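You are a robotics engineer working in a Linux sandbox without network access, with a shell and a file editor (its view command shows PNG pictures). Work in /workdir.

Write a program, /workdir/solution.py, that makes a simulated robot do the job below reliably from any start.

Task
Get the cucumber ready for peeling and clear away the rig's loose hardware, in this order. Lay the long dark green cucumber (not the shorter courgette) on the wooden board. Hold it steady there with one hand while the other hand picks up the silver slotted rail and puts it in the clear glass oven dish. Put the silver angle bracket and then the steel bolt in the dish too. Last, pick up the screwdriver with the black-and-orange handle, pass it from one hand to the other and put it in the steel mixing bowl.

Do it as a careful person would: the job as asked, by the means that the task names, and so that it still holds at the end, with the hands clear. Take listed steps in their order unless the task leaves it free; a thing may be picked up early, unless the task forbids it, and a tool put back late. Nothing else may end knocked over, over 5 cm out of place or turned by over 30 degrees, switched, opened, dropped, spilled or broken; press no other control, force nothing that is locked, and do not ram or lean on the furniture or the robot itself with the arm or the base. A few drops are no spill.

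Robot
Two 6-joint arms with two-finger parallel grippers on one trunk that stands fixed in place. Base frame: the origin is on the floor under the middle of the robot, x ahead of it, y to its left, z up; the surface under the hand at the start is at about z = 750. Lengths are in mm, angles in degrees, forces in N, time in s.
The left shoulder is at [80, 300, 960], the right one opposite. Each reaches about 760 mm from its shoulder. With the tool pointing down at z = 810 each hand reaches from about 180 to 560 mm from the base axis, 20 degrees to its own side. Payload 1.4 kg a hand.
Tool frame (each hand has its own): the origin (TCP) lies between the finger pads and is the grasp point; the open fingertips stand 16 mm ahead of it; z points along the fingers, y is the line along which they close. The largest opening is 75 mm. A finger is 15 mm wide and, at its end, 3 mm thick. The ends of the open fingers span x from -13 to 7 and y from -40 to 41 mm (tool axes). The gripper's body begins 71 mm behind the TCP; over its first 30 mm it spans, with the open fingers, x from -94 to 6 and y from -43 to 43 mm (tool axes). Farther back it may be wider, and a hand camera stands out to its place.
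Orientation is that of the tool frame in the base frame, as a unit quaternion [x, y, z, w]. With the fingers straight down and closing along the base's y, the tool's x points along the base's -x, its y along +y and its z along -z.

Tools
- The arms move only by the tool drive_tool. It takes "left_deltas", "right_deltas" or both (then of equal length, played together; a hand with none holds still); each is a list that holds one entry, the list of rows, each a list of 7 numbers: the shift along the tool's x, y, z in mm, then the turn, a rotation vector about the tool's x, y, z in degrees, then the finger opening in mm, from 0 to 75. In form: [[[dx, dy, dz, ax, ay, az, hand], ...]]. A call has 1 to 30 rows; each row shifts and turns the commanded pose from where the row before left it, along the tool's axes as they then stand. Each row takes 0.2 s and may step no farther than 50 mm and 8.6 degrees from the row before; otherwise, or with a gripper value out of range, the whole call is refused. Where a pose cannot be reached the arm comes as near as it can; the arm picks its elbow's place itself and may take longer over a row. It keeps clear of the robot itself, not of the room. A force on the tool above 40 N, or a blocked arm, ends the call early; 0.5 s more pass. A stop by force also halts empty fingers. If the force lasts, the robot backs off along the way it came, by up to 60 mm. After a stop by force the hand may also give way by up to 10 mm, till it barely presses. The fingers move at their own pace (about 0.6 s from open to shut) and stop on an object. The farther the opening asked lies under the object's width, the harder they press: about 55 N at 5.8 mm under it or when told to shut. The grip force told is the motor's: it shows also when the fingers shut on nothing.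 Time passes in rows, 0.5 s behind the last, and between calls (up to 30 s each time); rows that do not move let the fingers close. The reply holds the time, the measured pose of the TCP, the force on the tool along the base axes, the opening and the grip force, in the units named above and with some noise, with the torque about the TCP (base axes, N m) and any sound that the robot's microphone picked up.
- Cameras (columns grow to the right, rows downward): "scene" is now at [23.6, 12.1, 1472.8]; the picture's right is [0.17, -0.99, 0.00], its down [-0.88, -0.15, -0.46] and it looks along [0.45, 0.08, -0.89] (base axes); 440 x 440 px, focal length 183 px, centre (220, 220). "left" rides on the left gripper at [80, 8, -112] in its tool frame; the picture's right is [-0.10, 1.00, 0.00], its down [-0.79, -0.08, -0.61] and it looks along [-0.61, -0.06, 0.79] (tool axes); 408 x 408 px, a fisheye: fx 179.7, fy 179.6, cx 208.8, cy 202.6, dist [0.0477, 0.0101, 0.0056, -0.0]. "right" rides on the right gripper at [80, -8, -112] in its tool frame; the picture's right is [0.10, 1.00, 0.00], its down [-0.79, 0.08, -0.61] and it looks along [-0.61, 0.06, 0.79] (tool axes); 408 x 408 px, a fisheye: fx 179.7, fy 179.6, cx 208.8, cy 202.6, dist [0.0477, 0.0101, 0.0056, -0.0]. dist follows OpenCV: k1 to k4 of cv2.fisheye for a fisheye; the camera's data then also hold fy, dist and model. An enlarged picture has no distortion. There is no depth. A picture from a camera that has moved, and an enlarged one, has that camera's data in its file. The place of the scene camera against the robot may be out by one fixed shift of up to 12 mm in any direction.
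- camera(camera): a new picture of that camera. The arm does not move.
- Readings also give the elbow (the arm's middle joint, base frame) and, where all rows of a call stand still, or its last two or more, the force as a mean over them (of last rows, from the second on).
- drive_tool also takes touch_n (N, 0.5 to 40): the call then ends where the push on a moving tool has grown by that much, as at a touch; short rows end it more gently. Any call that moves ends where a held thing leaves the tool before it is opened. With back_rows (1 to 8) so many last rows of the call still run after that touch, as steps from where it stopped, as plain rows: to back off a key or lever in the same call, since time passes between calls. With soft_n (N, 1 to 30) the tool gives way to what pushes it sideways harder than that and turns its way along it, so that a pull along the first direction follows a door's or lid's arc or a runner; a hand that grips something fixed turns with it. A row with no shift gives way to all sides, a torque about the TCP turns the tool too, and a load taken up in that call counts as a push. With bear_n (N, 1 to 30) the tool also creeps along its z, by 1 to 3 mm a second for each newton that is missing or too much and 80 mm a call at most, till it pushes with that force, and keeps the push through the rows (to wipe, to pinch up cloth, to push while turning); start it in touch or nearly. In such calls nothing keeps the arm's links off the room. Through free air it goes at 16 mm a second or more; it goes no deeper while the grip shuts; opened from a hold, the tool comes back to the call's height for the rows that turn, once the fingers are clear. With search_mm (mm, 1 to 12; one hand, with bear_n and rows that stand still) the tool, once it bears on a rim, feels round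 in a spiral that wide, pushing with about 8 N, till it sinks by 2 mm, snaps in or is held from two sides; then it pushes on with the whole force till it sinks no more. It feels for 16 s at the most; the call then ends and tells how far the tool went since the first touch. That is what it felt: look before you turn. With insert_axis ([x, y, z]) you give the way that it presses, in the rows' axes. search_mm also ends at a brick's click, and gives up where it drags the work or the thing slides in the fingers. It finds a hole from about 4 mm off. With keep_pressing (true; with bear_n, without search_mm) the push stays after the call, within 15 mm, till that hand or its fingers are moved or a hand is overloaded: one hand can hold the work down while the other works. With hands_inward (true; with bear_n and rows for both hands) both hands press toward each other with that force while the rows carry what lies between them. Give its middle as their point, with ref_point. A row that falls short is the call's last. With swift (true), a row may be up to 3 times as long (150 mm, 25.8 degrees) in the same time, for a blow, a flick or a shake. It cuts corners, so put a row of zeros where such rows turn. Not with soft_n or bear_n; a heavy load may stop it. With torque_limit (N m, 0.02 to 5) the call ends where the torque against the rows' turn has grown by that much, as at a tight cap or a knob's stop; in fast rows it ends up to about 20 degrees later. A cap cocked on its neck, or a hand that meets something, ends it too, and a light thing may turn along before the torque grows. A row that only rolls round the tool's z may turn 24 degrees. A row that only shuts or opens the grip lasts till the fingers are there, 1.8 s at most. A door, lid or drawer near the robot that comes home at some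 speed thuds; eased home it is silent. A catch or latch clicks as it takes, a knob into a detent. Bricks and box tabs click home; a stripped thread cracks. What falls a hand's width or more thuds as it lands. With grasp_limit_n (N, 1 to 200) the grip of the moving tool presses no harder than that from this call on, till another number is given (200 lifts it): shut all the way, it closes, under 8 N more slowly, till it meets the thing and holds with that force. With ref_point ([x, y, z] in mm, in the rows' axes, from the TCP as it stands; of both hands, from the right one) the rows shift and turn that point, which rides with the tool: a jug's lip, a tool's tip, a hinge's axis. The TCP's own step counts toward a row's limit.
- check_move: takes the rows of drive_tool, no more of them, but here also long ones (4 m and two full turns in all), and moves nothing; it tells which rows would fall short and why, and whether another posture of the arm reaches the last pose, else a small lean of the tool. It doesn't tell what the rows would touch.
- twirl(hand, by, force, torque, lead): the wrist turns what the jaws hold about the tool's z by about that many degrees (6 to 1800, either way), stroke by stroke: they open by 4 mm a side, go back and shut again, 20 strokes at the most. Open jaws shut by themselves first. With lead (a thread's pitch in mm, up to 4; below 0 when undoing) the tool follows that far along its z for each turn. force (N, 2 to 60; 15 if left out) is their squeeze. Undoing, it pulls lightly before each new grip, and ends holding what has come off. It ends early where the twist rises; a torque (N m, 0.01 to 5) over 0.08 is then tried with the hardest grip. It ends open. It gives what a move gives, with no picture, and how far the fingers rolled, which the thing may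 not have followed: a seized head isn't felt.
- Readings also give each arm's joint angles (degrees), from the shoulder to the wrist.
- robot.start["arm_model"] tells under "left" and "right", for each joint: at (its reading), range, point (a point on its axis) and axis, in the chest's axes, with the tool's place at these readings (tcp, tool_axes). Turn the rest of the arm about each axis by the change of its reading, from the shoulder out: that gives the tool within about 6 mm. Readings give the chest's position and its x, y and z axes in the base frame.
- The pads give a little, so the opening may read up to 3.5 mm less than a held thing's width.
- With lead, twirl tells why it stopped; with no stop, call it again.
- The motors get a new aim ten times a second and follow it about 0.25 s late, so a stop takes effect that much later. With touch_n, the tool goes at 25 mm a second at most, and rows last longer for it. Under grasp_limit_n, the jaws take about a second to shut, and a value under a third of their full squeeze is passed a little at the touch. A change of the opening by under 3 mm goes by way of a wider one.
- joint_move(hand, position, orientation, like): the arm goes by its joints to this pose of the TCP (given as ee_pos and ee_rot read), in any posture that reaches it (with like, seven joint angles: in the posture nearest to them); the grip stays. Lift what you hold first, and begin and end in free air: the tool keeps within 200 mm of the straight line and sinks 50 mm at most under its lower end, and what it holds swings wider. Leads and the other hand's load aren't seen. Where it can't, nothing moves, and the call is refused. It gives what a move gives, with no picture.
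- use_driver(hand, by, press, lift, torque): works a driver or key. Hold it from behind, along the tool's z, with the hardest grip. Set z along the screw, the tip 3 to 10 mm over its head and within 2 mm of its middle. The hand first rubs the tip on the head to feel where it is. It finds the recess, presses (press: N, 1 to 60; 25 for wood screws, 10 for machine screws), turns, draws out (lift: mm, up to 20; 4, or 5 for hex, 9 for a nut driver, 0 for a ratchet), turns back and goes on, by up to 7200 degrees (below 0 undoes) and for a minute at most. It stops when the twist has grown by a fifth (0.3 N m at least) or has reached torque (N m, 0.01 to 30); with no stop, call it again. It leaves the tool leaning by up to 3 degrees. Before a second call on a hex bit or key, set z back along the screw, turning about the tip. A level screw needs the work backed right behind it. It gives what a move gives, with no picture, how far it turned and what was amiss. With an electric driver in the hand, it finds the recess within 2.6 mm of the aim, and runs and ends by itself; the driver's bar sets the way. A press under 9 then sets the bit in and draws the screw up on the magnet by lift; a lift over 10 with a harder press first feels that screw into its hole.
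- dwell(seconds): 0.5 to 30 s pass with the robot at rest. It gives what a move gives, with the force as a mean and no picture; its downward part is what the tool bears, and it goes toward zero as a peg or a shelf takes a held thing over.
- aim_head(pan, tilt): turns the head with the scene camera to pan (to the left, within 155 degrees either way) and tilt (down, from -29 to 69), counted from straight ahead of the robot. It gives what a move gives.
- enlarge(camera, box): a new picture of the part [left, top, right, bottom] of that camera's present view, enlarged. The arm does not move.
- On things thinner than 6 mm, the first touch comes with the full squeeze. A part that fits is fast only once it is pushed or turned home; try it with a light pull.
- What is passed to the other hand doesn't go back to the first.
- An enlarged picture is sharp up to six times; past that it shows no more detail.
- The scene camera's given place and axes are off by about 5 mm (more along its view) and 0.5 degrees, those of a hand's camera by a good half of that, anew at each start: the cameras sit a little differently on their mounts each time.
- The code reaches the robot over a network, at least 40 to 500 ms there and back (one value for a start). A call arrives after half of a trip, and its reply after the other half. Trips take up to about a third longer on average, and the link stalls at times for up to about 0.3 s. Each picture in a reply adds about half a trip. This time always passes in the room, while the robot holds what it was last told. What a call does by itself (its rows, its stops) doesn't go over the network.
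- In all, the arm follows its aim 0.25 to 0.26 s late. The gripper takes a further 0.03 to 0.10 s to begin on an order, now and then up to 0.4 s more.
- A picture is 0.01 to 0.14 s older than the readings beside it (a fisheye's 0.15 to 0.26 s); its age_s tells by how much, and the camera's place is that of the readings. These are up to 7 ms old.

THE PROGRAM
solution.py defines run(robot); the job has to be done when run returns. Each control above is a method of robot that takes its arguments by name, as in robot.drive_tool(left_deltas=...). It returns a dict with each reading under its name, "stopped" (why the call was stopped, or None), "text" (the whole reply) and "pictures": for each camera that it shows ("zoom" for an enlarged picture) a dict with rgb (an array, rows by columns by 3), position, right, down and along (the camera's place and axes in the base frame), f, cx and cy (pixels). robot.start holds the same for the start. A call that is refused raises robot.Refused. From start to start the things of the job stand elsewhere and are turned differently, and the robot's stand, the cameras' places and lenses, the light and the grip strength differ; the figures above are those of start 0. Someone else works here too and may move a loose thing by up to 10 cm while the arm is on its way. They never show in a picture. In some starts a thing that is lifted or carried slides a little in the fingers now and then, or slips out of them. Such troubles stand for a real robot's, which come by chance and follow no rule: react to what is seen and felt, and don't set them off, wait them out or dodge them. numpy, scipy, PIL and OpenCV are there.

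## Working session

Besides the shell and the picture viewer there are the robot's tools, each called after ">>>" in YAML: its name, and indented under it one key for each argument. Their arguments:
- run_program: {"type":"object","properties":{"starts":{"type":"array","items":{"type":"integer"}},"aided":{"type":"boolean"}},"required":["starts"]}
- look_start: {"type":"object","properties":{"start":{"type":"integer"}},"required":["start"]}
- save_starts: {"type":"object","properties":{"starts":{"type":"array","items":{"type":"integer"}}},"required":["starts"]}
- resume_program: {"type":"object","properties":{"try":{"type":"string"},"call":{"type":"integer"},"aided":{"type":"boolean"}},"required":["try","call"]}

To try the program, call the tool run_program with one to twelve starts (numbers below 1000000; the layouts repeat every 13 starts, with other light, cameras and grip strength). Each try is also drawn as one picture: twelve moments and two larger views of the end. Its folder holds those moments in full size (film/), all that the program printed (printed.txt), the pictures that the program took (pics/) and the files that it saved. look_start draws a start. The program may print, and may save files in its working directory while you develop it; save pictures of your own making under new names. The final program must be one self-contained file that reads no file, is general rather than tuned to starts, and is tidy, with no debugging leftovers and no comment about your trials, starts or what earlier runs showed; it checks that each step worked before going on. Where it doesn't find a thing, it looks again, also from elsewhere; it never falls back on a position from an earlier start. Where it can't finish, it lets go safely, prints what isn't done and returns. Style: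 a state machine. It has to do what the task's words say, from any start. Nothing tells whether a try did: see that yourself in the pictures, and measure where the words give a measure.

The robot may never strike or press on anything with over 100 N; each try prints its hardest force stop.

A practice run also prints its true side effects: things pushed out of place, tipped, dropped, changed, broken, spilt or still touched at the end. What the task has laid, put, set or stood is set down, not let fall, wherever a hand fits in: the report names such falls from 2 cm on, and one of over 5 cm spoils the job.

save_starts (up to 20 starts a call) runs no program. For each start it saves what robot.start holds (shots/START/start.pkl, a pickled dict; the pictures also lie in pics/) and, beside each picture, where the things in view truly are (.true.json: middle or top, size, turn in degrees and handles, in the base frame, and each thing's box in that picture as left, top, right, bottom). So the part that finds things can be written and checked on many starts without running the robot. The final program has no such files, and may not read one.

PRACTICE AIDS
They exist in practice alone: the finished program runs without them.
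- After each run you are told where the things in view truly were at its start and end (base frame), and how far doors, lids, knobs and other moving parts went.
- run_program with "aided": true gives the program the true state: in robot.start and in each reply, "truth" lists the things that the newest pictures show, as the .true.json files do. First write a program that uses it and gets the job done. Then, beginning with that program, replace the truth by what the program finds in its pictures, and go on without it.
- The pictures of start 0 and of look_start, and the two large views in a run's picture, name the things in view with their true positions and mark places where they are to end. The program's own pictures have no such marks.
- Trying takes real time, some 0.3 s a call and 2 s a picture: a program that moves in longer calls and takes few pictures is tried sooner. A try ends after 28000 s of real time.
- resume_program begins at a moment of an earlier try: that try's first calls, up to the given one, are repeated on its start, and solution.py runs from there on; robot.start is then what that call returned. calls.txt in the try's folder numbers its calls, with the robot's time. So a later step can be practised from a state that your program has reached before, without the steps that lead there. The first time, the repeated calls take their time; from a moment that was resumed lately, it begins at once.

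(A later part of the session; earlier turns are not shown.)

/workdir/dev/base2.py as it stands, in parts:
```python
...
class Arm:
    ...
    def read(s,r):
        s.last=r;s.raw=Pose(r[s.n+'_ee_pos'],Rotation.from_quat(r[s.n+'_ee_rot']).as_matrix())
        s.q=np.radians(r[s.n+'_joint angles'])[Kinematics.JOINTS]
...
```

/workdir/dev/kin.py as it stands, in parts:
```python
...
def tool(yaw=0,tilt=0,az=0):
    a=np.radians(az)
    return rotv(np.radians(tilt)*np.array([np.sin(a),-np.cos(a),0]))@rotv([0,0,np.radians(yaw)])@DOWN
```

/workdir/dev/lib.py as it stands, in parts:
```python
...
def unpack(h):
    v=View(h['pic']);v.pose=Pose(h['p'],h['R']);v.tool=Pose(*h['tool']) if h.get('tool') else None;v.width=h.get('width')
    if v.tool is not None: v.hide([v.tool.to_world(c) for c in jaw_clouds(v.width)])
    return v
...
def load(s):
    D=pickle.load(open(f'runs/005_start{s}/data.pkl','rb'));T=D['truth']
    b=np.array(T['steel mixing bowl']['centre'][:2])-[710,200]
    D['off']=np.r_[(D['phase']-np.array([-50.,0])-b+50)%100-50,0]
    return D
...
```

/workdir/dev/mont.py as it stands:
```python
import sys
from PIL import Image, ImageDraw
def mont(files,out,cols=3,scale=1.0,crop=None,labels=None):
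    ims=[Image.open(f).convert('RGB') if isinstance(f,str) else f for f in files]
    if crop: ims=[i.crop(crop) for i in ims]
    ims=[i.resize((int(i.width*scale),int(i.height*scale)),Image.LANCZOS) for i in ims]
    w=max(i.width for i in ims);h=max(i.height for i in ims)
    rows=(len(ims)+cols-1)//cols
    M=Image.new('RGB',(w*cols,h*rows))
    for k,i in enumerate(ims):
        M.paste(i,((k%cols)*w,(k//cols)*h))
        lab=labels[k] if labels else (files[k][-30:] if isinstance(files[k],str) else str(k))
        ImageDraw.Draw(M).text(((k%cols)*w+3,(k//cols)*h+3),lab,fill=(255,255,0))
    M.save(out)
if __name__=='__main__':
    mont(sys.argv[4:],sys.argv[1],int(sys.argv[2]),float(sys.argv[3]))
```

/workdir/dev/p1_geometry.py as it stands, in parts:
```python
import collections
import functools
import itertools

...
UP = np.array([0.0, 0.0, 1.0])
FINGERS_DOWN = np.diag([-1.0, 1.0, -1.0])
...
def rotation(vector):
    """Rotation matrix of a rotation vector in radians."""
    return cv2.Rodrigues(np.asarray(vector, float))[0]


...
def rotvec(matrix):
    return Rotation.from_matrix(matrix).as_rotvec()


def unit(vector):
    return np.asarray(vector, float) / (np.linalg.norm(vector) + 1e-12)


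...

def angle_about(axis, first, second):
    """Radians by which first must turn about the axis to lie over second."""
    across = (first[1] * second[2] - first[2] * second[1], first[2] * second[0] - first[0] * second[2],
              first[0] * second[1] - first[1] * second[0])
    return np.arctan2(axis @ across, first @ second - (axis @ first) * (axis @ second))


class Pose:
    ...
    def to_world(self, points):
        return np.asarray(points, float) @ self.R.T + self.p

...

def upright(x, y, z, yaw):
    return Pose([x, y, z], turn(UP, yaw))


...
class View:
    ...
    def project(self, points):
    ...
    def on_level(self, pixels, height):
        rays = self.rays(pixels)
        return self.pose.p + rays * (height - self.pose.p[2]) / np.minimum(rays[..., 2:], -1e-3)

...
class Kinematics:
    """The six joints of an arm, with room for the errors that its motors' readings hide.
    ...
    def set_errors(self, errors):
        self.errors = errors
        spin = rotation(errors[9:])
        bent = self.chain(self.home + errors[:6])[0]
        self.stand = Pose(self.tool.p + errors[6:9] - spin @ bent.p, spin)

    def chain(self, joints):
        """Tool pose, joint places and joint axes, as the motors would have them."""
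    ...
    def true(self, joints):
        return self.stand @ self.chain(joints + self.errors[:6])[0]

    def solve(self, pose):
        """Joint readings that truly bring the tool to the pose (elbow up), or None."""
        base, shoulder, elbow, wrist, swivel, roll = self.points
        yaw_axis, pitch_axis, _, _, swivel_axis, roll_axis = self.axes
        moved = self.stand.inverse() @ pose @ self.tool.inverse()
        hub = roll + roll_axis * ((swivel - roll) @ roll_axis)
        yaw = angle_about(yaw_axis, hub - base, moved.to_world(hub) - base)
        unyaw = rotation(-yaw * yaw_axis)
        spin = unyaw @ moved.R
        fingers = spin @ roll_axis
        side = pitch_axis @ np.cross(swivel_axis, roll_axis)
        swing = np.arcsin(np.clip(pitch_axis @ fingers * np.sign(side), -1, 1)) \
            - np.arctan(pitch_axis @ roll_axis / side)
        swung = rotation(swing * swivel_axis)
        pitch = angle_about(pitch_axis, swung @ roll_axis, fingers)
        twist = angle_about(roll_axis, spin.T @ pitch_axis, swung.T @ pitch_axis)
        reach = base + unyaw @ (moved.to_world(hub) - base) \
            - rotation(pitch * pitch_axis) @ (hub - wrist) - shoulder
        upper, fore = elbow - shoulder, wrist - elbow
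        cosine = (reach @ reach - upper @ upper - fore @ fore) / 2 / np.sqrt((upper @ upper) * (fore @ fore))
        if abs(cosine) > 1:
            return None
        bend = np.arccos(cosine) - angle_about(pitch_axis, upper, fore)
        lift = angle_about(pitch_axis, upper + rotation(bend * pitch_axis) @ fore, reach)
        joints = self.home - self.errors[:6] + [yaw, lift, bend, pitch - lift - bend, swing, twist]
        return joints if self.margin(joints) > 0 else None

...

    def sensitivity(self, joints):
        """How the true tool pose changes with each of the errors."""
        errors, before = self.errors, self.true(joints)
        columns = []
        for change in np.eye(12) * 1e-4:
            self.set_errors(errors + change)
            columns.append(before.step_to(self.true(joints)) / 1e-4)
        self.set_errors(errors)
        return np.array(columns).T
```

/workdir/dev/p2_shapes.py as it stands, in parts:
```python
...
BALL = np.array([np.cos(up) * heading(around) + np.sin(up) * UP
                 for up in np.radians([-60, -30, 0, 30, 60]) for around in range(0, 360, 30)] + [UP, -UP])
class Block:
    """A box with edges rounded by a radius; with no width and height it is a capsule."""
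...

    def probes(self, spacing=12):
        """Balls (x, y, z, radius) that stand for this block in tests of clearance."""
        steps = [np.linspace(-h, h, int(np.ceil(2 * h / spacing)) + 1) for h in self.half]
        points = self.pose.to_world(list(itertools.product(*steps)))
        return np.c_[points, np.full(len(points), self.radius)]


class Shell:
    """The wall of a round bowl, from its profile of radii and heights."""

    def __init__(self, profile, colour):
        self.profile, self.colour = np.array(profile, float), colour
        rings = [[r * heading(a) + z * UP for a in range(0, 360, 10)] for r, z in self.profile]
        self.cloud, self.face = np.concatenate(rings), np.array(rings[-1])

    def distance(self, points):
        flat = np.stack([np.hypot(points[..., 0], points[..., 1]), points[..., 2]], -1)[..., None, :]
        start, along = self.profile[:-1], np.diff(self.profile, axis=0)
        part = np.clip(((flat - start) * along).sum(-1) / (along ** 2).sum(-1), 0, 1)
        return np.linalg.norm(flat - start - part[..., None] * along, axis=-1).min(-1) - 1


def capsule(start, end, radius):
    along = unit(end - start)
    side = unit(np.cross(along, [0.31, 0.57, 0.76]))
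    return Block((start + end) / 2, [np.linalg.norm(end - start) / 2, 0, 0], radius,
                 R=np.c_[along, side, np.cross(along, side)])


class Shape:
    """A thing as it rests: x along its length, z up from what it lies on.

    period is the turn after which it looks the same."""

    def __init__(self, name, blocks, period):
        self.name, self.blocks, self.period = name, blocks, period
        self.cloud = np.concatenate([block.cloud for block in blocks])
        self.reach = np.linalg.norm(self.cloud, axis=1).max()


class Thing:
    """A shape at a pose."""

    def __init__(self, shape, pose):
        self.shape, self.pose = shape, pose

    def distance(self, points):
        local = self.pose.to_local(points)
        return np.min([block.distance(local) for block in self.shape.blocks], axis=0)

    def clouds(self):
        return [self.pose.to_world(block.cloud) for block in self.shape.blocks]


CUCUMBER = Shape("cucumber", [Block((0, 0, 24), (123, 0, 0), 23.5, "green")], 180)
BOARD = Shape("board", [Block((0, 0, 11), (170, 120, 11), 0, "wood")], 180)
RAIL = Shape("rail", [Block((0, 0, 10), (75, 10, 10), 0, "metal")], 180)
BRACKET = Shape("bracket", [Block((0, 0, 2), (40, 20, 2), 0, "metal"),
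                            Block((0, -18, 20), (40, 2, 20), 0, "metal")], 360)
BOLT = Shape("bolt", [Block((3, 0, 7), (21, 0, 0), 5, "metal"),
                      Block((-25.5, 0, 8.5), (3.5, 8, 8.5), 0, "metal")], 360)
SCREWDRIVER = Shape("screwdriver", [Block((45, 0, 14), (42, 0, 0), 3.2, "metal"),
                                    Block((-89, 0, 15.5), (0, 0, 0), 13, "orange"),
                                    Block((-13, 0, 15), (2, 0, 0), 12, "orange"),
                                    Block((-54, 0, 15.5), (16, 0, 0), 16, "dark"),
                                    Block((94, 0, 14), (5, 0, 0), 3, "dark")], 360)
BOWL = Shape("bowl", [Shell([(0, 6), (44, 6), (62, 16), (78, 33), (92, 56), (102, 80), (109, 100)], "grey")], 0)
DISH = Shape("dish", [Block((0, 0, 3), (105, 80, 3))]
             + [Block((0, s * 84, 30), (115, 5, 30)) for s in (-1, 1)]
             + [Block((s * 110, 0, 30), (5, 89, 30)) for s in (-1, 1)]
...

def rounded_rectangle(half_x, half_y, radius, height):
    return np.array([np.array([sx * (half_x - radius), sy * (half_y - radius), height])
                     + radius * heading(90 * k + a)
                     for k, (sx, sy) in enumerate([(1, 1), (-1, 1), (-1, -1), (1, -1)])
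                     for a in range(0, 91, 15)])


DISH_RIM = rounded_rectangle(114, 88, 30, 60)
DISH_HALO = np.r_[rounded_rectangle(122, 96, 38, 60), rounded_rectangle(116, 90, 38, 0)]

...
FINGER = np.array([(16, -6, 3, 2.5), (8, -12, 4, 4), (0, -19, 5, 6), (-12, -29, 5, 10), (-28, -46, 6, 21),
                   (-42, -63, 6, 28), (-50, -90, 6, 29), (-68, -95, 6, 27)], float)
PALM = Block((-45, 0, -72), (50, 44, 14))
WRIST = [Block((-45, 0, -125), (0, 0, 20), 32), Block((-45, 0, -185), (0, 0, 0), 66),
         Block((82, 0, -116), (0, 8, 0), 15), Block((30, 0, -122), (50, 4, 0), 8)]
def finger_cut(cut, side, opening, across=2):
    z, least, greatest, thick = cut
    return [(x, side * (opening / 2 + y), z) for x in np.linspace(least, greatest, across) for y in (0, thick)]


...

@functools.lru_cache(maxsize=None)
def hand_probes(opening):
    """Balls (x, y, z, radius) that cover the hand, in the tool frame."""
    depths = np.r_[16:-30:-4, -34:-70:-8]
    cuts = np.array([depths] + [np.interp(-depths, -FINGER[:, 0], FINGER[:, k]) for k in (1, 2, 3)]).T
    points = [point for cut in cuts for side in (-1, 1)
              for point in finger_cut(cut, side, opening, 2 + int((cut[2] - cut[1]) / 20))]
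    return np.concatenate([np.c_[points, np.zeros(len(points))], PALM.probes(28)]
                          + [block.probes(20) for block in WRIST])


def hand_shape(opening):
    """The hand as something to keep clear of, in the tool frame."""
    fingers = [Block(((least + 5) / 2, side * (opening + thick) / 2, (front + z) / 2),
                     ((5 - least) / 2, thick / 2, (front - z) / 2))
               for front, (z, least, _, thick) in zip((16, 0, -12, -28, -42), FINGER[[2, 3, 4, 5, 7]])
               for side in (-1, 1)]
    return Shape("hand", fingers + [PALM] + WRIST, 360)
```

>>> run_program:
  starts: [4,12]
  aided: true

```text
start 4: the program ran to its end; ended at 46 s after 47 calls; force stops 0; side effects: none; picture: runs/006_start4/film.png
truly, at the start (base frame, mm): cucumber middle [264.0, 308.0, 774.0], turned 96.0 degrees; board top [470.0, -30.0, 772.0], turned 180.0 degrees; slotted rail middle [481.0, -272.0, 760.0], turned 90.0 degrees; oven dish middle [680.0, -300.0, 780.0], turned 90.0 degrees; angle bracket middle [480.0, -303.0, 770.0], turned 90.0 degrees; bolt middle [375.0, -209.0, 759.0], turned -132.0 degrees; cross screwdriver middle [371.0, -365.0, 765.0], turned -5.0 degrees; steel mixing bowl middle [710.0, 150.0, 800.0], turned 90.0 degrees; bottle gourd middle [382.0, -552.0, 794.0], turned 151.0 degrees; sizing gauge middle [350.0, 580.0, 868.0], turned 90.0 degrees; wooden board middle [470.0, -30.0, 761.0], turned 180.0 degrees; produce tray middle [740.0, 385.0, 759.0], turned -179.0 degrees; courgette middle [750.0, 345.0, 776.0], turned 178.0 degrees; aubergine middle [740.0, 425.0, 794.0], turned -177.0 degrees
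truly, at the end (base frame, mm): cucumber middle [264.0, 308.0, 774.0], turned 96.0 degrees; board top [470.0, -30.0, 772.0], turned 180.0 degrees; slotted rail middle [481.0, -272.0, 760.0], turned 90.0 degrees; oven dish middle [680.0, -300.0, 780.0], turned 90.0 degrees; angle bracket middle [480.0, -303.0, 770.0], turned 90.0 degrees; bolt middle [284.0, -246.0, 759.0], turned -131.0 degrees; cross screwdriver middle [371.0, -365.0, 765.0], turned -5.0 degrees; steel mixing bowl middle [710.0, 150.0, 800.0], turned 90.0 degrees; wooden board middle [470.0, -30.0, 761.0], turned 180.0 degrees; bottle gourd middle [382.0, -552.0, 794.0], turned 151.0 degrees
truly, parts that move: gauge plunger slides from 0 (shut) to 123 (open) mm: -0 at the start, -0 to -0 on the way, -0 at the end

start 12: the program ran to its end; ended at 49 s after 47 calls; force stops 0; side effects: none; picture: runs/006_start12/film.png
truly, at the start (base frame, mm): cucumber middle [401.0, 317.0, 774.0], turned -102.0 degrees; board top [420.0, 20.0, 772.0], turned 180.0 degrees; slotted rail middle [431.0, -222.0, 760.0], turned 90.0 degrees; oven dish middle [630.0, -250.0, 780.0], turned 90.0 degrees; angle bracket middle [430.0, -253.0, 770.0], turned 90.0 degrees; bolt middle [297.0, -162.0, 759.0], turned 70.0 degrees; cross screwdriver middle [400.0, -330.0, 765.0], turned -180.0 degrees; steel mixing bowl middle [660.0, 200.0, 800.0], turned 90.0 degrees; bottle gourd middle [332.0, -502.0, 794.0], turned 151.0 degrees; wooden board middle [420.0, 20.0, 761.0], turned 180.0 degrees; produce tray middle [690.0, 435.0, 759.0], turned -179.0 degrees; courgette middle [700.0, 395.0, 776.0], turned 178.0 degrees; sizing gauge middle [300.0, 630.0, 868.0], turned 90.0 degrees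; aubergine middle [690.0, 475.0, 794.0], turned -177.0 degrees; gauge plunger middle [300.0, 630.0, 1057.0], slid to -0.0 (shut 0.0, open 123.0)
truly, at the end (base frame, mm): cucumber middle [401.0, 317.0, 774.0], turned -102.0 degrees; board top [420.0, 20.0, 772.0], turned 180.0 degrees; slotted rail middle [431.0, -222.0, 760.0], turned 90.0 degrees; oven dish middle [630.0, -250.0, 780.0], turned 90.0 degrees; angle bracket middle [430.0, -253.0, 770.0], turned 90.0 degrees; bolt middle [297.0, -162.0, 759.0], turned 70.0 degrees; cross screwdriver middle [400.0, -330.0, 765.0], turned -180.0 degrees; steel mixing bowl middle [660.0, 200.0, 800.0], turned 90.0 degrees; wooden board middle [420.0, 20.0, 761.0], turned 180.0 degrees; bottle gourd middle [332.0, -502.0, 794.0], turned 151.0 degrees
truly, parts that move: gauge plunger slides from 0 (shut) to 123 (open) mm: -0 at the start, -0 to -0 on the way, -0 at the end
```

```bash
cd /workdir && cat > dev/a8.py <<'E'
import sys; sys.path.insert(0,'dev')
from lib import *
from mont import mont
D=pickle.load(open('runs/006_start4/data.pkl','rb'))
ims=[]
for tag in('s1','s2'):
  for h in D[tag]['views'][:2]:
    v=unpack(h);im=np.clip(v.rgb,0,255).astype(np.uint8).copy()
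    for n,q,e in zip(('left','right'),D[tag]['q'],D['err']):
        k=Kinematics(D['start']['arm_model'][n],D['start']['chest position']);k.set_errors(e)
        _,pl,_=k.chain(q+e[:6]);pl=k.stand.to_world(pl)
        cl=[capsule(pl[1],pl[2],45).cloud,capsule(pl[2],pl[3],45).cloud,capsule(pl[3],pl[4],45).cloud]+Thing(hand_shape(75),k.true(q)).clouds()
        for c in cl: cv2.polylines(im,[cv2.convexHull(v.project(c).astype(np.int32))],True,(0,255,255),1)
    if h is D[tag]['views'][1]:
        for c in (Block((350,580,760),(125,110,10)).cloud,):cv2.polylines(im,[cv2.convexHull(v.project(c).astype(np.int32))],True,(255,0,255),1)
        for z in (850,986,1144): cv2.circle(im,tuple(v.project(np.array([350,580,z])).astype(int).tolist()),3,(255,0,0),-1)
    ims.append(Image.fromarray(im))
ims.append(Image.fromarray(D['hand'][0]['fish']['pic']['rgb']));ims.append(Image.fromarray(D['s1']['views'][2]['pic']['rgb']))
mont(ims,'view/a.png',3,1)
np.set_printoptions(precision=2)
for q0,aim,q,c,raw,ar in D['rec']: print(np.degrees(q-q0),np.degrees(aim-q),raw-ar)
E
python dev/a8.py
```

```text
[ 0.1  0.  -0.1  0.   0.   0. ] [-0.03  0.78 -0.81 -0.18  0.48  0.55] [-0.06 -0.48 -0.16]
[-0.4  0.2 -0.6  0.1  0.  -0.1] [-0.1   0.48 -0.28 -0.11  0.4   0.18] [0.22 0.05 0.19]
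[ 2.2  5.5 -5.  -0.1  0.5  2.1] [-0.07  0.39 -0.28 -0.37  0.28  0.28] [-0.16  0.08 -0.07]
[-1.3 -4.9  5.4 -0.3 -0.1 -1.1] [-0.62 -0.43  0.33 -0.4   0.06 -0.44] [ 0.66 -0.06  0.2 ]
[ 0.  -1.2  4.  -2.5  0.1  0. ] [-0.37 -0.47  0.18 -0.5   0.01 -0.2 ] [-0.14  0.23 -0.15]
[-1.1  0.   0.   0.1 -0.1 -1. ] [-0.47 -0.42 -0.63  0.13 -0.1  -0.37] [ 0.11  0.09 -0.17]
[ 1.   0.6 -3.9  1.9  0.1  0.8] [-0.07  0.92 -0.81  0.4   0.04  0.2 ] [ 0.01  0.15 -0.28]
[-0.8  1.3 -2.1  0.9 -0.1 -0.7] [-0.38  0.59 -0.78  0.57 -0.05 -0.19] [-0.07 -0.25 -0.01]
[ 0.2  2.7 -0.7 -1.1  0.1  0.1] [ 0.14  0.47 -0.58 -0.4  -0.03  0.42] [0.37 0.35 0.21]
[-0.1 -2.8  2.1  0.3 -0.1  0. ] [ 0.21 -0.93  0.69  0.15  0.07  0.39] [-0.03  0.09  0.05]
[ 0.2 -0.8  1.3  0.   0.1  0. ] [ 0.05 -0.77  0.7  -0.53 -0.02  0.43] [ 0.26 -0.2   0.11]
[ 0.2  0.9 -3.9  2.1  0.   0.2] [ 0.24  0.43 -0.17  0.05  0.04  0.61] [ 0.04  0.08 -0.04]
[-0.2 -0.3  2.4 -1.  -0.1  0. ] [ 0.11 -0.74  0.6  -0.66  0.09  0.28] [-0.26 -0.55 -0.19]
[-1.   0.1 -2.7  1.7  0.  -1. ] [-0.25  0.13 -0.09  0.03 -0.15 -0.05] [-0.06 -0.25 -0.18]
[ 0.   0.7 -1.1  0.1  0.   0. ] [-0.13  0.23  0.77 -1.05  0.11 -0.17] [-0.08  0.31  0.05]
[ 0.6 -0.1  0.1  0.5  0.4  0.3] [ 0.13 -1.18  0.77 -0.09  0.26  0.19] [-0.14 -0.81  0.21]
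[  0.8   8.  -16.8   6.8   0.3   0.5] [ 0.14  0.36  1.66 -0.47  0.47  0.31] [ 0.34 -0.05  0.15]
[-1.4 -8.2 19.4 -8.8 -0.5 -0.8] [-0.25 -0.91  0.46 -0.51 -0.17 -0.27] [-0.01 -0.18 -0.33]
[ 0.1 -1.3  1.9 -0.5  0.   0.1] [-0.02 -0.98  0.67 -0.74  0.04 -0.11] [0.06 0.06 0.09]
[-2.3  2.4 -3.8  0.3 -1.3 -1.7] [-0.14  1.61 -1.54 -0.12 -0.21 -0.27] [-0.17 -0.05 -0.48]
[ 1.4 -0.6  1.1  0.2  0.5  0.8] [ 0.28 -1.17  0.34  0.16  0.45  0.32] [-0.25  0.31 -0.56]
[ 0.6 -0.5  1.4 -0.7  0.3  0.4] [ 0.18 -0.85  0.42 -0.41  0.48  0.31] [-0.22  0.41  0.4 ]
[  1.9   6.8 -17.5   8.5   1.1   1.4] [-0.11  0.53  0.51  0.41  0.41  0.15] [ 0.18 -0.27  0.52]
[-1.8 -7.1 17.  -8.  -0.6 -1. ] [-0.11 -1.13  1.26 -0.69 -0.15 -0.24] [ 0.07  0.16 -0.63]
[-0.3  0.6 -4.8  3.  -0.2 -0.3] [-0.35  0.57 -0.21  0.27 -0.29 -0.35] [ 0.07 -0.05  0.35]
[-0.7 -4.6 10.1 -3.6 -0.4 -0.5] [-0.1  -1.86  1.27 -0.7  -0.18 -0.2 ] [ 0.19 -0.28 -0.02]
[ 1.   3.8 -6.6  0.8  0.3  0.5] [ 0.27  0.41  0.41 -0.06  0.4   0.36] [ 0.18 -0.12 -0.01]
[-0.3 -0.2  3.1 -2.  -0.1  0. ] [-0.09 -0.2   0.36 -0.33  0.08 -0.15] [ 0.22 -0.15  0.36]
```

View /workdir/view/a.png

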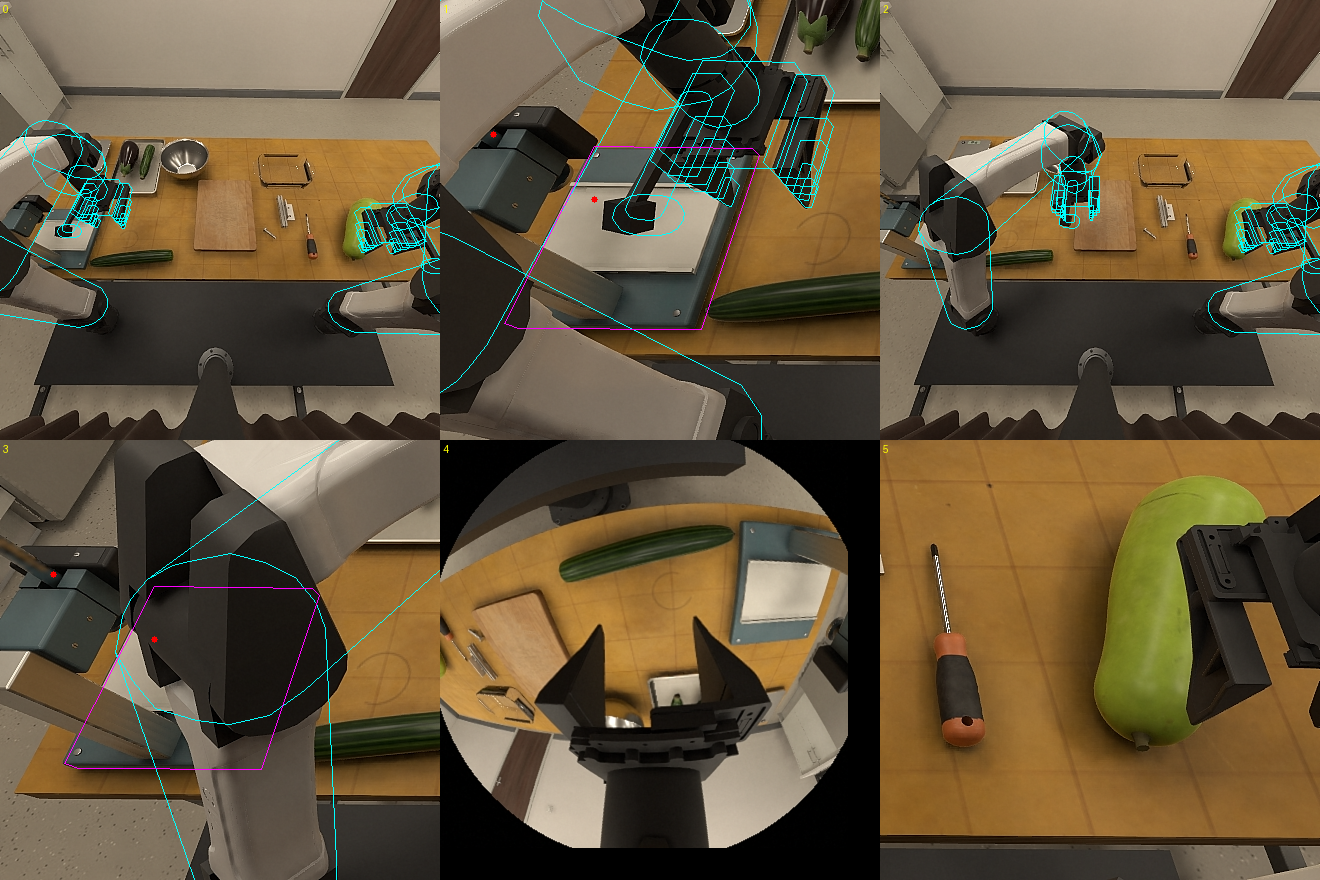

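```bash
cd /workdir
python - <<'E'
import re
s=open('dev/p1_geometry.py').read()
s=s.replace('''import collections
import functools''','''import collections
import enum
import functools''')
a=s.index('def angle_about');b=s.index('def upright(')
s=s[:a]+'''def dot(first, second):
    return (first * second).sum(-1)


def spun(vectors, axis, angles):
    """Vectors turned about an axis by angles in radians."""
    angles = np.asarray(angles)[..., None]
    along = dot(vectors, axis)[..., None] * axis
    return along + (vectors - along) * np.cos(angles) + np.cross(axis, vectors) * np.sin(angles)


def angle_about(axis, first, second):
    """Radians by which first must turn about the axis to lie over second."""
    return np.arctan2(np.cross(first, second) @ axis, dot(first, second) - (first @ axis) * (second @ axis))


class Pose:
    """A place p and axes R (as columns), or a whole stack of them."""

    def __init__(self, p=(0, 0, 0), R=None):
        self.p = np.array(p, float)
        self.R = np.eye(3) if R is None else np.array(R, float)

    def __matmul__(self, other):
        return Pose(self.p + (self.R @ other.p[..., None])[..., 0], self.R @ other.R)

    def __getitem__(self, index):
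        return Pose(self.p[index], np.broadcast_to(self.R, self.p.shape + (3,))[index])

    def inverse(self):
        return Pose(-self.R.T @ self.p, self.R.T)

    def to_world(self, points):
        return np.asarray(points, float) @ self.R.T + self.p

    def to_local(self, points):
        return (np.asarray(points, float) - self.p) @ self.R

    def shifted(self, vector):
        return Pose(self.p + vector, self.R)

    def raised(self, height):
        return self.shifted(height * UP)

    def backed(self, distance):
        """This tool pose, drawn back along its fingers."""
        return self.shifted(-distance * self.R[..., 2])

    def nudged(self, step):
        """This pose after a shift and a turn about its own origin, both in base axes."""
        return Pose(self.p + step[:3], rotation(step[3:]) @ self.R)

    def step_to(self, other):
        return np.r_[other.p - self.p, rotvec(other.R @ self.R.T)]


def attitudes(yaws, pitches, rolls):
    """The rotation matrices for all combinations of these angles."""
    return Rotation.from_euler("ZYX", list(itertools.product(yaws, pitches, rolls)), degrees=True).as_matrix()


'''+s[b:]
a=s.index('    def solve(self, pose):');b=s.index('    def sensitivity(')
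s=s[:a]+'''    def refine(self, joints, tool):
        """Sharpen coarsely read joint angles by the finer reading of the tool's pose."""
        pose, places, axes = self.chain(joints)
        scale = np.repeat([1.0, 300.0], 3)
        jacobian = np.c_[np.cross(axes, pose.p - places), axes] * scale
        return joints + np.linalg.solve(jacobian @ jacobian.T + 400 * np.eye(6),
                                        jacobian @ (pose.step_to(tool) * scale))

    def skeleton(self, joints):
        """The true tool pose, and the corners of the arm from the shoulder to the wrist."""
        tool, (_, shoulder, elbow, wrist, swivel, _), axes = self.chain(joints + self.errors[:6])
        crook = elbow + 60 * unit(spun(wrist - elbow, axes[2], np.radians(-76)))
        return self.stand @ tool, self.stand.to_world([shoulder, elbow, crook, wrist, swivel])

    def solve(self, pose):
        """Joint readings that truly bring the tool to a pose (or a stack of them), elbow up.

        Also returns the degrees left to the nearest joint's end: below 0 the pose is out of reach."""
        base, shoulder, elbow, wrist, swivel, roll = self.points
        yaw_axis, pitch_axis, _, _, swivel_axis, roll_axis = self.axes
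        moved = self.stand.inverse() @ pose @ self.tool.inverse()
        hub = roll + roll_axis * ((swivel - roll) @ roll_axis)
        outward = moved.p + moved.R @ hub - base
        yaw = angle_about(yaw_axis, hub - base, outward)
        fingers = spun(moved.R @ roll_axis, yaw_axis, -yaw)
        side = pitch_axis @ np.cross(swivel_axis, roll_axis)
        swing = np.arcsin(np.clip(fingers @ pitch_axis * np.sign(side), -1, 1)) \\
            - np.arctan(pitch_axis @ roll_axis / side)
        pitch = angle_about(pitch_axis, spun(roll_axis, swivel_axis, swing), fingers)
        twist = angle_about(roll_axis, (spun(pitch_axis, yaw_axis, yaw)[..., None, :] @ moved.R)[..., 0, :],
                            spun(pitch_axis, swivel_axis, -swing))
        reach = base + spun(outward, yaw_axis, -yaw) - spun(hub - wrist, pitch_axis, pitch) - shoulder
        upper, fore = elbow - shoulder, wrist - elbow
        cosine = (dot(reach, reach) - upper @ upper - fore @ fore) / 2 / np.sqrt((upper @ upper) * (fore @ fore))
        crook = np.arccos(np.clip(cosine, -1, 1))
        bend = crook - angle_about(pitch_axis, upper, fore)
        lift = angle_about(pitch_axis, upper + spun(fore, pitch_axis, bend), reach)
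        joints = self.home - self.errors[:6] + np.stack([yaw, lift, bend, pitch - lift - bend, swing, twist], -1)
        room = np.minimum(joints - self.limits[:, 0], self.limits[:, 1] - joints).min(-1)
        return joints, np.minimum(np.degrees(room), np.degrees(crook) - 14)

'''+s[b:]
open('dev/p1_geometry.py','w').write(s)

s=open('dev/p2_shapes.py').read()
s=s.replace('''class Shell:''','''class Rod:
    """A cut cone around a line along x: from (x, radius) to (x, radius), at a height."""

    def __init__(self, start, end, height, colour):
        self.xs, self.radii = np.transpose([start, end]).astype(float)
        self.height, self.colour = height, colour
        self.cloud = self.face = np.array([(x, r * np.cos(a), height + r * np.sin(a))
                                           for x, r in (start, end) for a in np.radians(range(0, 360, 30))])

    def distance(self, points):
        x = points[..., 0]
        out = np.stack([abs(x - self.xs.mean()) - np.ptp(self.xs) / 2,
                        np.hypot(points[..., 1], points[..., 2] - self.height) - np.interp(x, self.xs, self.radii)])
        return np.linalg.norm(np.maximum(out, 0), axis=0) + np.minimum(out.max(0), 0)

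    def skin(self, spacing):
        rings = self.cloud.reshape(2, -1, 3)
        return np.linspace(*rings, 2 + int(np.ptp(self.xs) / spacing / 2)).reshape(-1, 3)


class Shell:''')
a=s.index('    def probes(self, spacing=12)');b=s.index('class Rod:')
s=s[:a]+'''    def skin(self, spacing):
        """Points all over the surface, for tests of clearance."""
        steps = [np.linspace(-h, h, int(np.ceil(2 * h / spacing)) + 1) for h in self.half]
        points = self.pose.to_world(list(itertools.product(*steps)))
        if self.radius:
            points = (points[:, None] + self.radius * BALL[::1 if self.radius > 25 else 5]).reshape(-1, 3)
        return points[self.distance(points) > -0.5]


'''+s[b:]
a=s.index('class Shape:');b=s.index('def rounded_rectangle')
s=s[:a]+'''class Shape:
    """A thing as it rests: x along its length, z up from what it lies on.

    period is the turn after which it looks the same; balance is its centre of mass."""

    def __init__(self, name, blocks, period=360, balance=(0, 0, 0)):
        self.name, self.blocks, self.period, self.balance = name, blocks, period, np.array(balance, float)
        self.cloud = np.concatenate([block.cloud for block in blocks])
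        self.reach, self.top = np.linalg.norm(self.cloud, axis=1).max(), self.cloud[:, 2].max()
        self.low, self.high = self.cloud.min(0), self.cloud.max(0)

    @functools.cached_property
    def skin(self):
        return np.concatenate([block.skin(12) for block in self.blocks])


class Thing:
    """A shape at a pose."""

    def __init__(self, shape, pose):
        self.shape, self.pose = shape, pose

    def distance(self, points, far=40.0):
        """How far each point is from the thing; what is farther than far counts as far."""
        local = self.pose.to_local(points)
        near = ((local > self.shape.low - far) & (local < self.shape.high + far)).all(-1)
        result = np.full(near.shape, far, float)
        if near.any():
            result[near] = np.min([block.distance(local[near]) for block in self.shape.blocks], axis=0)
        return np.minimum(result, far)

    def clouds(self):
        return [self.pose.to_world(block.cloud) for block in self.shape.blocks]

    def skin(self):
        return self.pose.to_world(self.shape.skin)


CUCUMBER = Shape("cucumber", [Rod(start, end, 24, "green") for start, end in itertools.pairwise(
    [(-147, 16), (-132, 22), (50, 23.5), (115, 19), (146, 8)])], balance=(-7, 0, 24))
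RAIL = Shape("rail", [Block((0, 0, 10), (75, 10, 10), 0, "metal")], 180, (0, 0, 10))
BRACKET = Shape("bracket", [Block((0, 0, 2), (40, 20, 2), 0, "metal"),
                            Block((0, -18, 20), (40, 2, 20), 0, "metal")], balance=(0, -8.5, 11.5))
BOLT = Shape("bolt", [Block((3.5, 0, 6), (25.5, 4, 5), 0, "metal"),
                      Block((-25.5, 0, 8.5), (3.5, 6, 8.5), 0, "metal")], balance=(-8, 0, 7))
SCREWDRIVER = Shape("screwdriver", [Rod((-101, 11), (-86, 16), 15.5, "orange"),
                                    Rod((-86, 16), (-50, 16.5), 15.5, "dark"),
                                    Rod((-50, 16.5), (-24, 13), 15.5, "dark"),
                                    Rod((-24, 13), (0, 12), 15.5, "orange"),
                                    Rod((0, 3), (85, 3), 15, "metal"),
                                    Rod((85, 3), (101, 2), 15, "dark")], balance=(-35, 0, 15.5))
BOARD = Shape("board", [Block((0, 0, 11), (170, 120, 11), 0, "wood")], 180)
BOWL = Shape("bowl", [Shell([(0, 5), (44, 5), (62, 16), (78, 33), (92, 56), (102, 80), (109, 100)], "grey")], 0)
DISH = Shape("dish", [Block((0, 0, 3), (105, 80, 3))]
             + [Block((0, s * 83, 30), (115, 6, 30)) for s in (-1, 1)]
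             + [Block((s * 109, 0, 30), (6, 89, 30)) for s in (-1, 1)]
             + [Block((s * 127, 0, 56), (13, 48, 4)) for s in (-1, 1)]
             + [Block((s * 100, t * 74, 30), (0, 0, 20), 10) for s in (-1, 1) for t in (-1, 1)], 180)
GOURD = Shape("gourd", [Block((0, 0, 50), (88, 0, 0), 50, "plant")], 180)
GAUGE = Shape("gauge", [Block((0, 0, 10), (125, 110, 10), 0, "steel"), Block((0, 0, 120), (110, 55, 120)),
                        Block((0, 0, 320), (0, 0, 70), 25)], 180)
# The robot's own front: the plate that carries the arms, and their feet.
TRUNK = Thing(Shape("trunk", [Block((0, 0, 845), (125, 490, 20))]
                    + [Block((60, y, 900), (0, 0, 40), 50) for y in (-300, 300)]), Pose())

# What things are put on or in: the height of its floor, and how far that reaches from the middle.
FLOORS = {BOARD: (22.0, np.array([170.0, 120.0])), DISH: (6.0, np.array([105.0, 79.0])),
          BOWL: (6.0, np.array([80.0, 80.0]))}


'''+s[b:]
s=s.replace('''DISH_RIM = rounded_rectangle(114, 88, 30, 60)
DISH_HALO = np.r_[rounded_rectangle(122, 96, 38, 60), rounded_rectangle(116, 90, 38, 0)]''','''def dish_outline(margin):
    return np.r_[rounded_rectangle(114 + margin, 88 + margin, 33 + margin, 60),
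                 rounded_rectangle(104 + margin, 78 + margin, 30 + margin, 0)]


DISH_RIM, DISH_EDGE, DISH_HALO = rounded_rectangle(113, 87, 33, 60), dish_outline(3), dish_outline(11)''')
a=s.index('@functools.lru_cache(maxsize=None)')
s=s[:a]+'''@functools.lru_cache(maxsize=None)
def hand_skin(opening):
    """Points all over the hand, in the tool frame."""
    depths = np.r_[16:-30:-4, -34:-70:-8]
    cuts = np.array([depths] + [np.interp(-depths, -FINGER[:, 0], FINGER[:, k]) for k in (1, 2, 3)]).T
    fingers = [point for cut in cuts for side in (-1, 1)
               for point in finger_cut(cut, side, opening, 2 + int((cut[2] - cut[1]) / 20))]
    return np.concatenate([fingers, PALM.skin(22)] + [block.skin(40) for block in WRIST])


@functools.lru_cache(maxsize=None)
def hand_shape(opening):
    """The hand as something to keep clear of, in the tool frame."""
    fingers = [Block(((least + 5) / 2, side * (opening + thick) / 2, (front + z) / 2),
                     ((5 - least) / 2, thick / 2, (front - z) / 2))
               for front, (z, least, _, thick) in zip((16, 0, -12, -28, -42), FINGER[[2, 3, 4, 5, 7]])
               for side in (-1, 1)]
    return Shape("hand", fingers + [PALM] + WRIST)
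'''
s=s.replace('''
        self.cloud, self.face = np.concatenate(rings), np.array(rings[-1])''','''
        self.cloud, self.face = np.concatenate(rings), np.array(rings[-1])''')
open('dev/p2_shapes.py','w').write(s)
E
python --version
cat > dev/a9.py <<'E'
import sys; sys.path.insert(0,'dev')
from lib import *
D=pickle.load(open('runs/006_start4/data.pkl','rb'))
k=Kinematics(D['start']['arm_model']['left'],D['start']['chest position']);k.set_errors(D['err'][0])
P=Pose(np.random.rand(1000,1,3)*200+[300,100,780],attitudes(range(-60,61,20),[0,-20],[0,15])@FINGERS_DOWN)@Pose()
t=time.time();q,m=k.solve(P);print(time.time()-t,q.shape,(m>0).mean())
print(max(abs(P[i,j].step_to(k.true(q[i,j]))).max() for i in range(30) for j in range(28) if m[i,j]>0))
t=time.time();[k.solve(P[0,0]) for _ in range(100)];print((time.time()-t)*10,'ms',len(hand_skin(40)),[len(s.skin) for s in (CUCUMBER,RAIL,BRACKET,BOLT,SCREWDRIVER)])
# plate edge
v=unpack(D['s1']['views'][0]);f=unpack(D['hand'][0]['fish'])
for z in (780,800,820,840,860,880): print(z,v.on_level(np.array([[66,282],[360,282]]),z),f.on_level(np.array([[305,30],[200,48]]),z))
E
python dev/a9.py
```

```text
Python 3.13.15
0.077850341796875 (1000, 28, 6) 0.9255
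0.011727950152277344
0.5479264259338379 ms 524 [216, 114, 160, 36, 216]
780 [[ 174.4  508.   780. ]
 [ 181.1 -487.2  780. ]] [[147.5 474.4 780. ]
 [170.2 320.5 780. ]]
800 [[ 170.2  493.2  800. ]
 [ 176.6 -473.1  800. ]] [[152.8 464.6 800. ]
 [173.9 321.4 800. ]]
820 [[ 165.9  478.4  820. ]
 [ 172.2 -458.9  820. ]] [[158.1 454.8 820. ]
 [177.7 322.3 820. ]]
840 [[ 161.7  463.7  840. ]
 [ 167.8 -444.7  840. ]] [[163.4 445.  840. ]
 [181.4 323.2 840. ]]
860 [[ 157.4  448.9  860. ]
 [ 163.3 -430.6  860. ]] [[168.7 435.2 860. ]
 [185.2 324.1 860. ]]
880 [[ 153.2  434.2  880. ]
 [ 158.9 -416.4  880. ]] [[174.1 425.4 880. ]
 [188.9 325.  880. ]]
```

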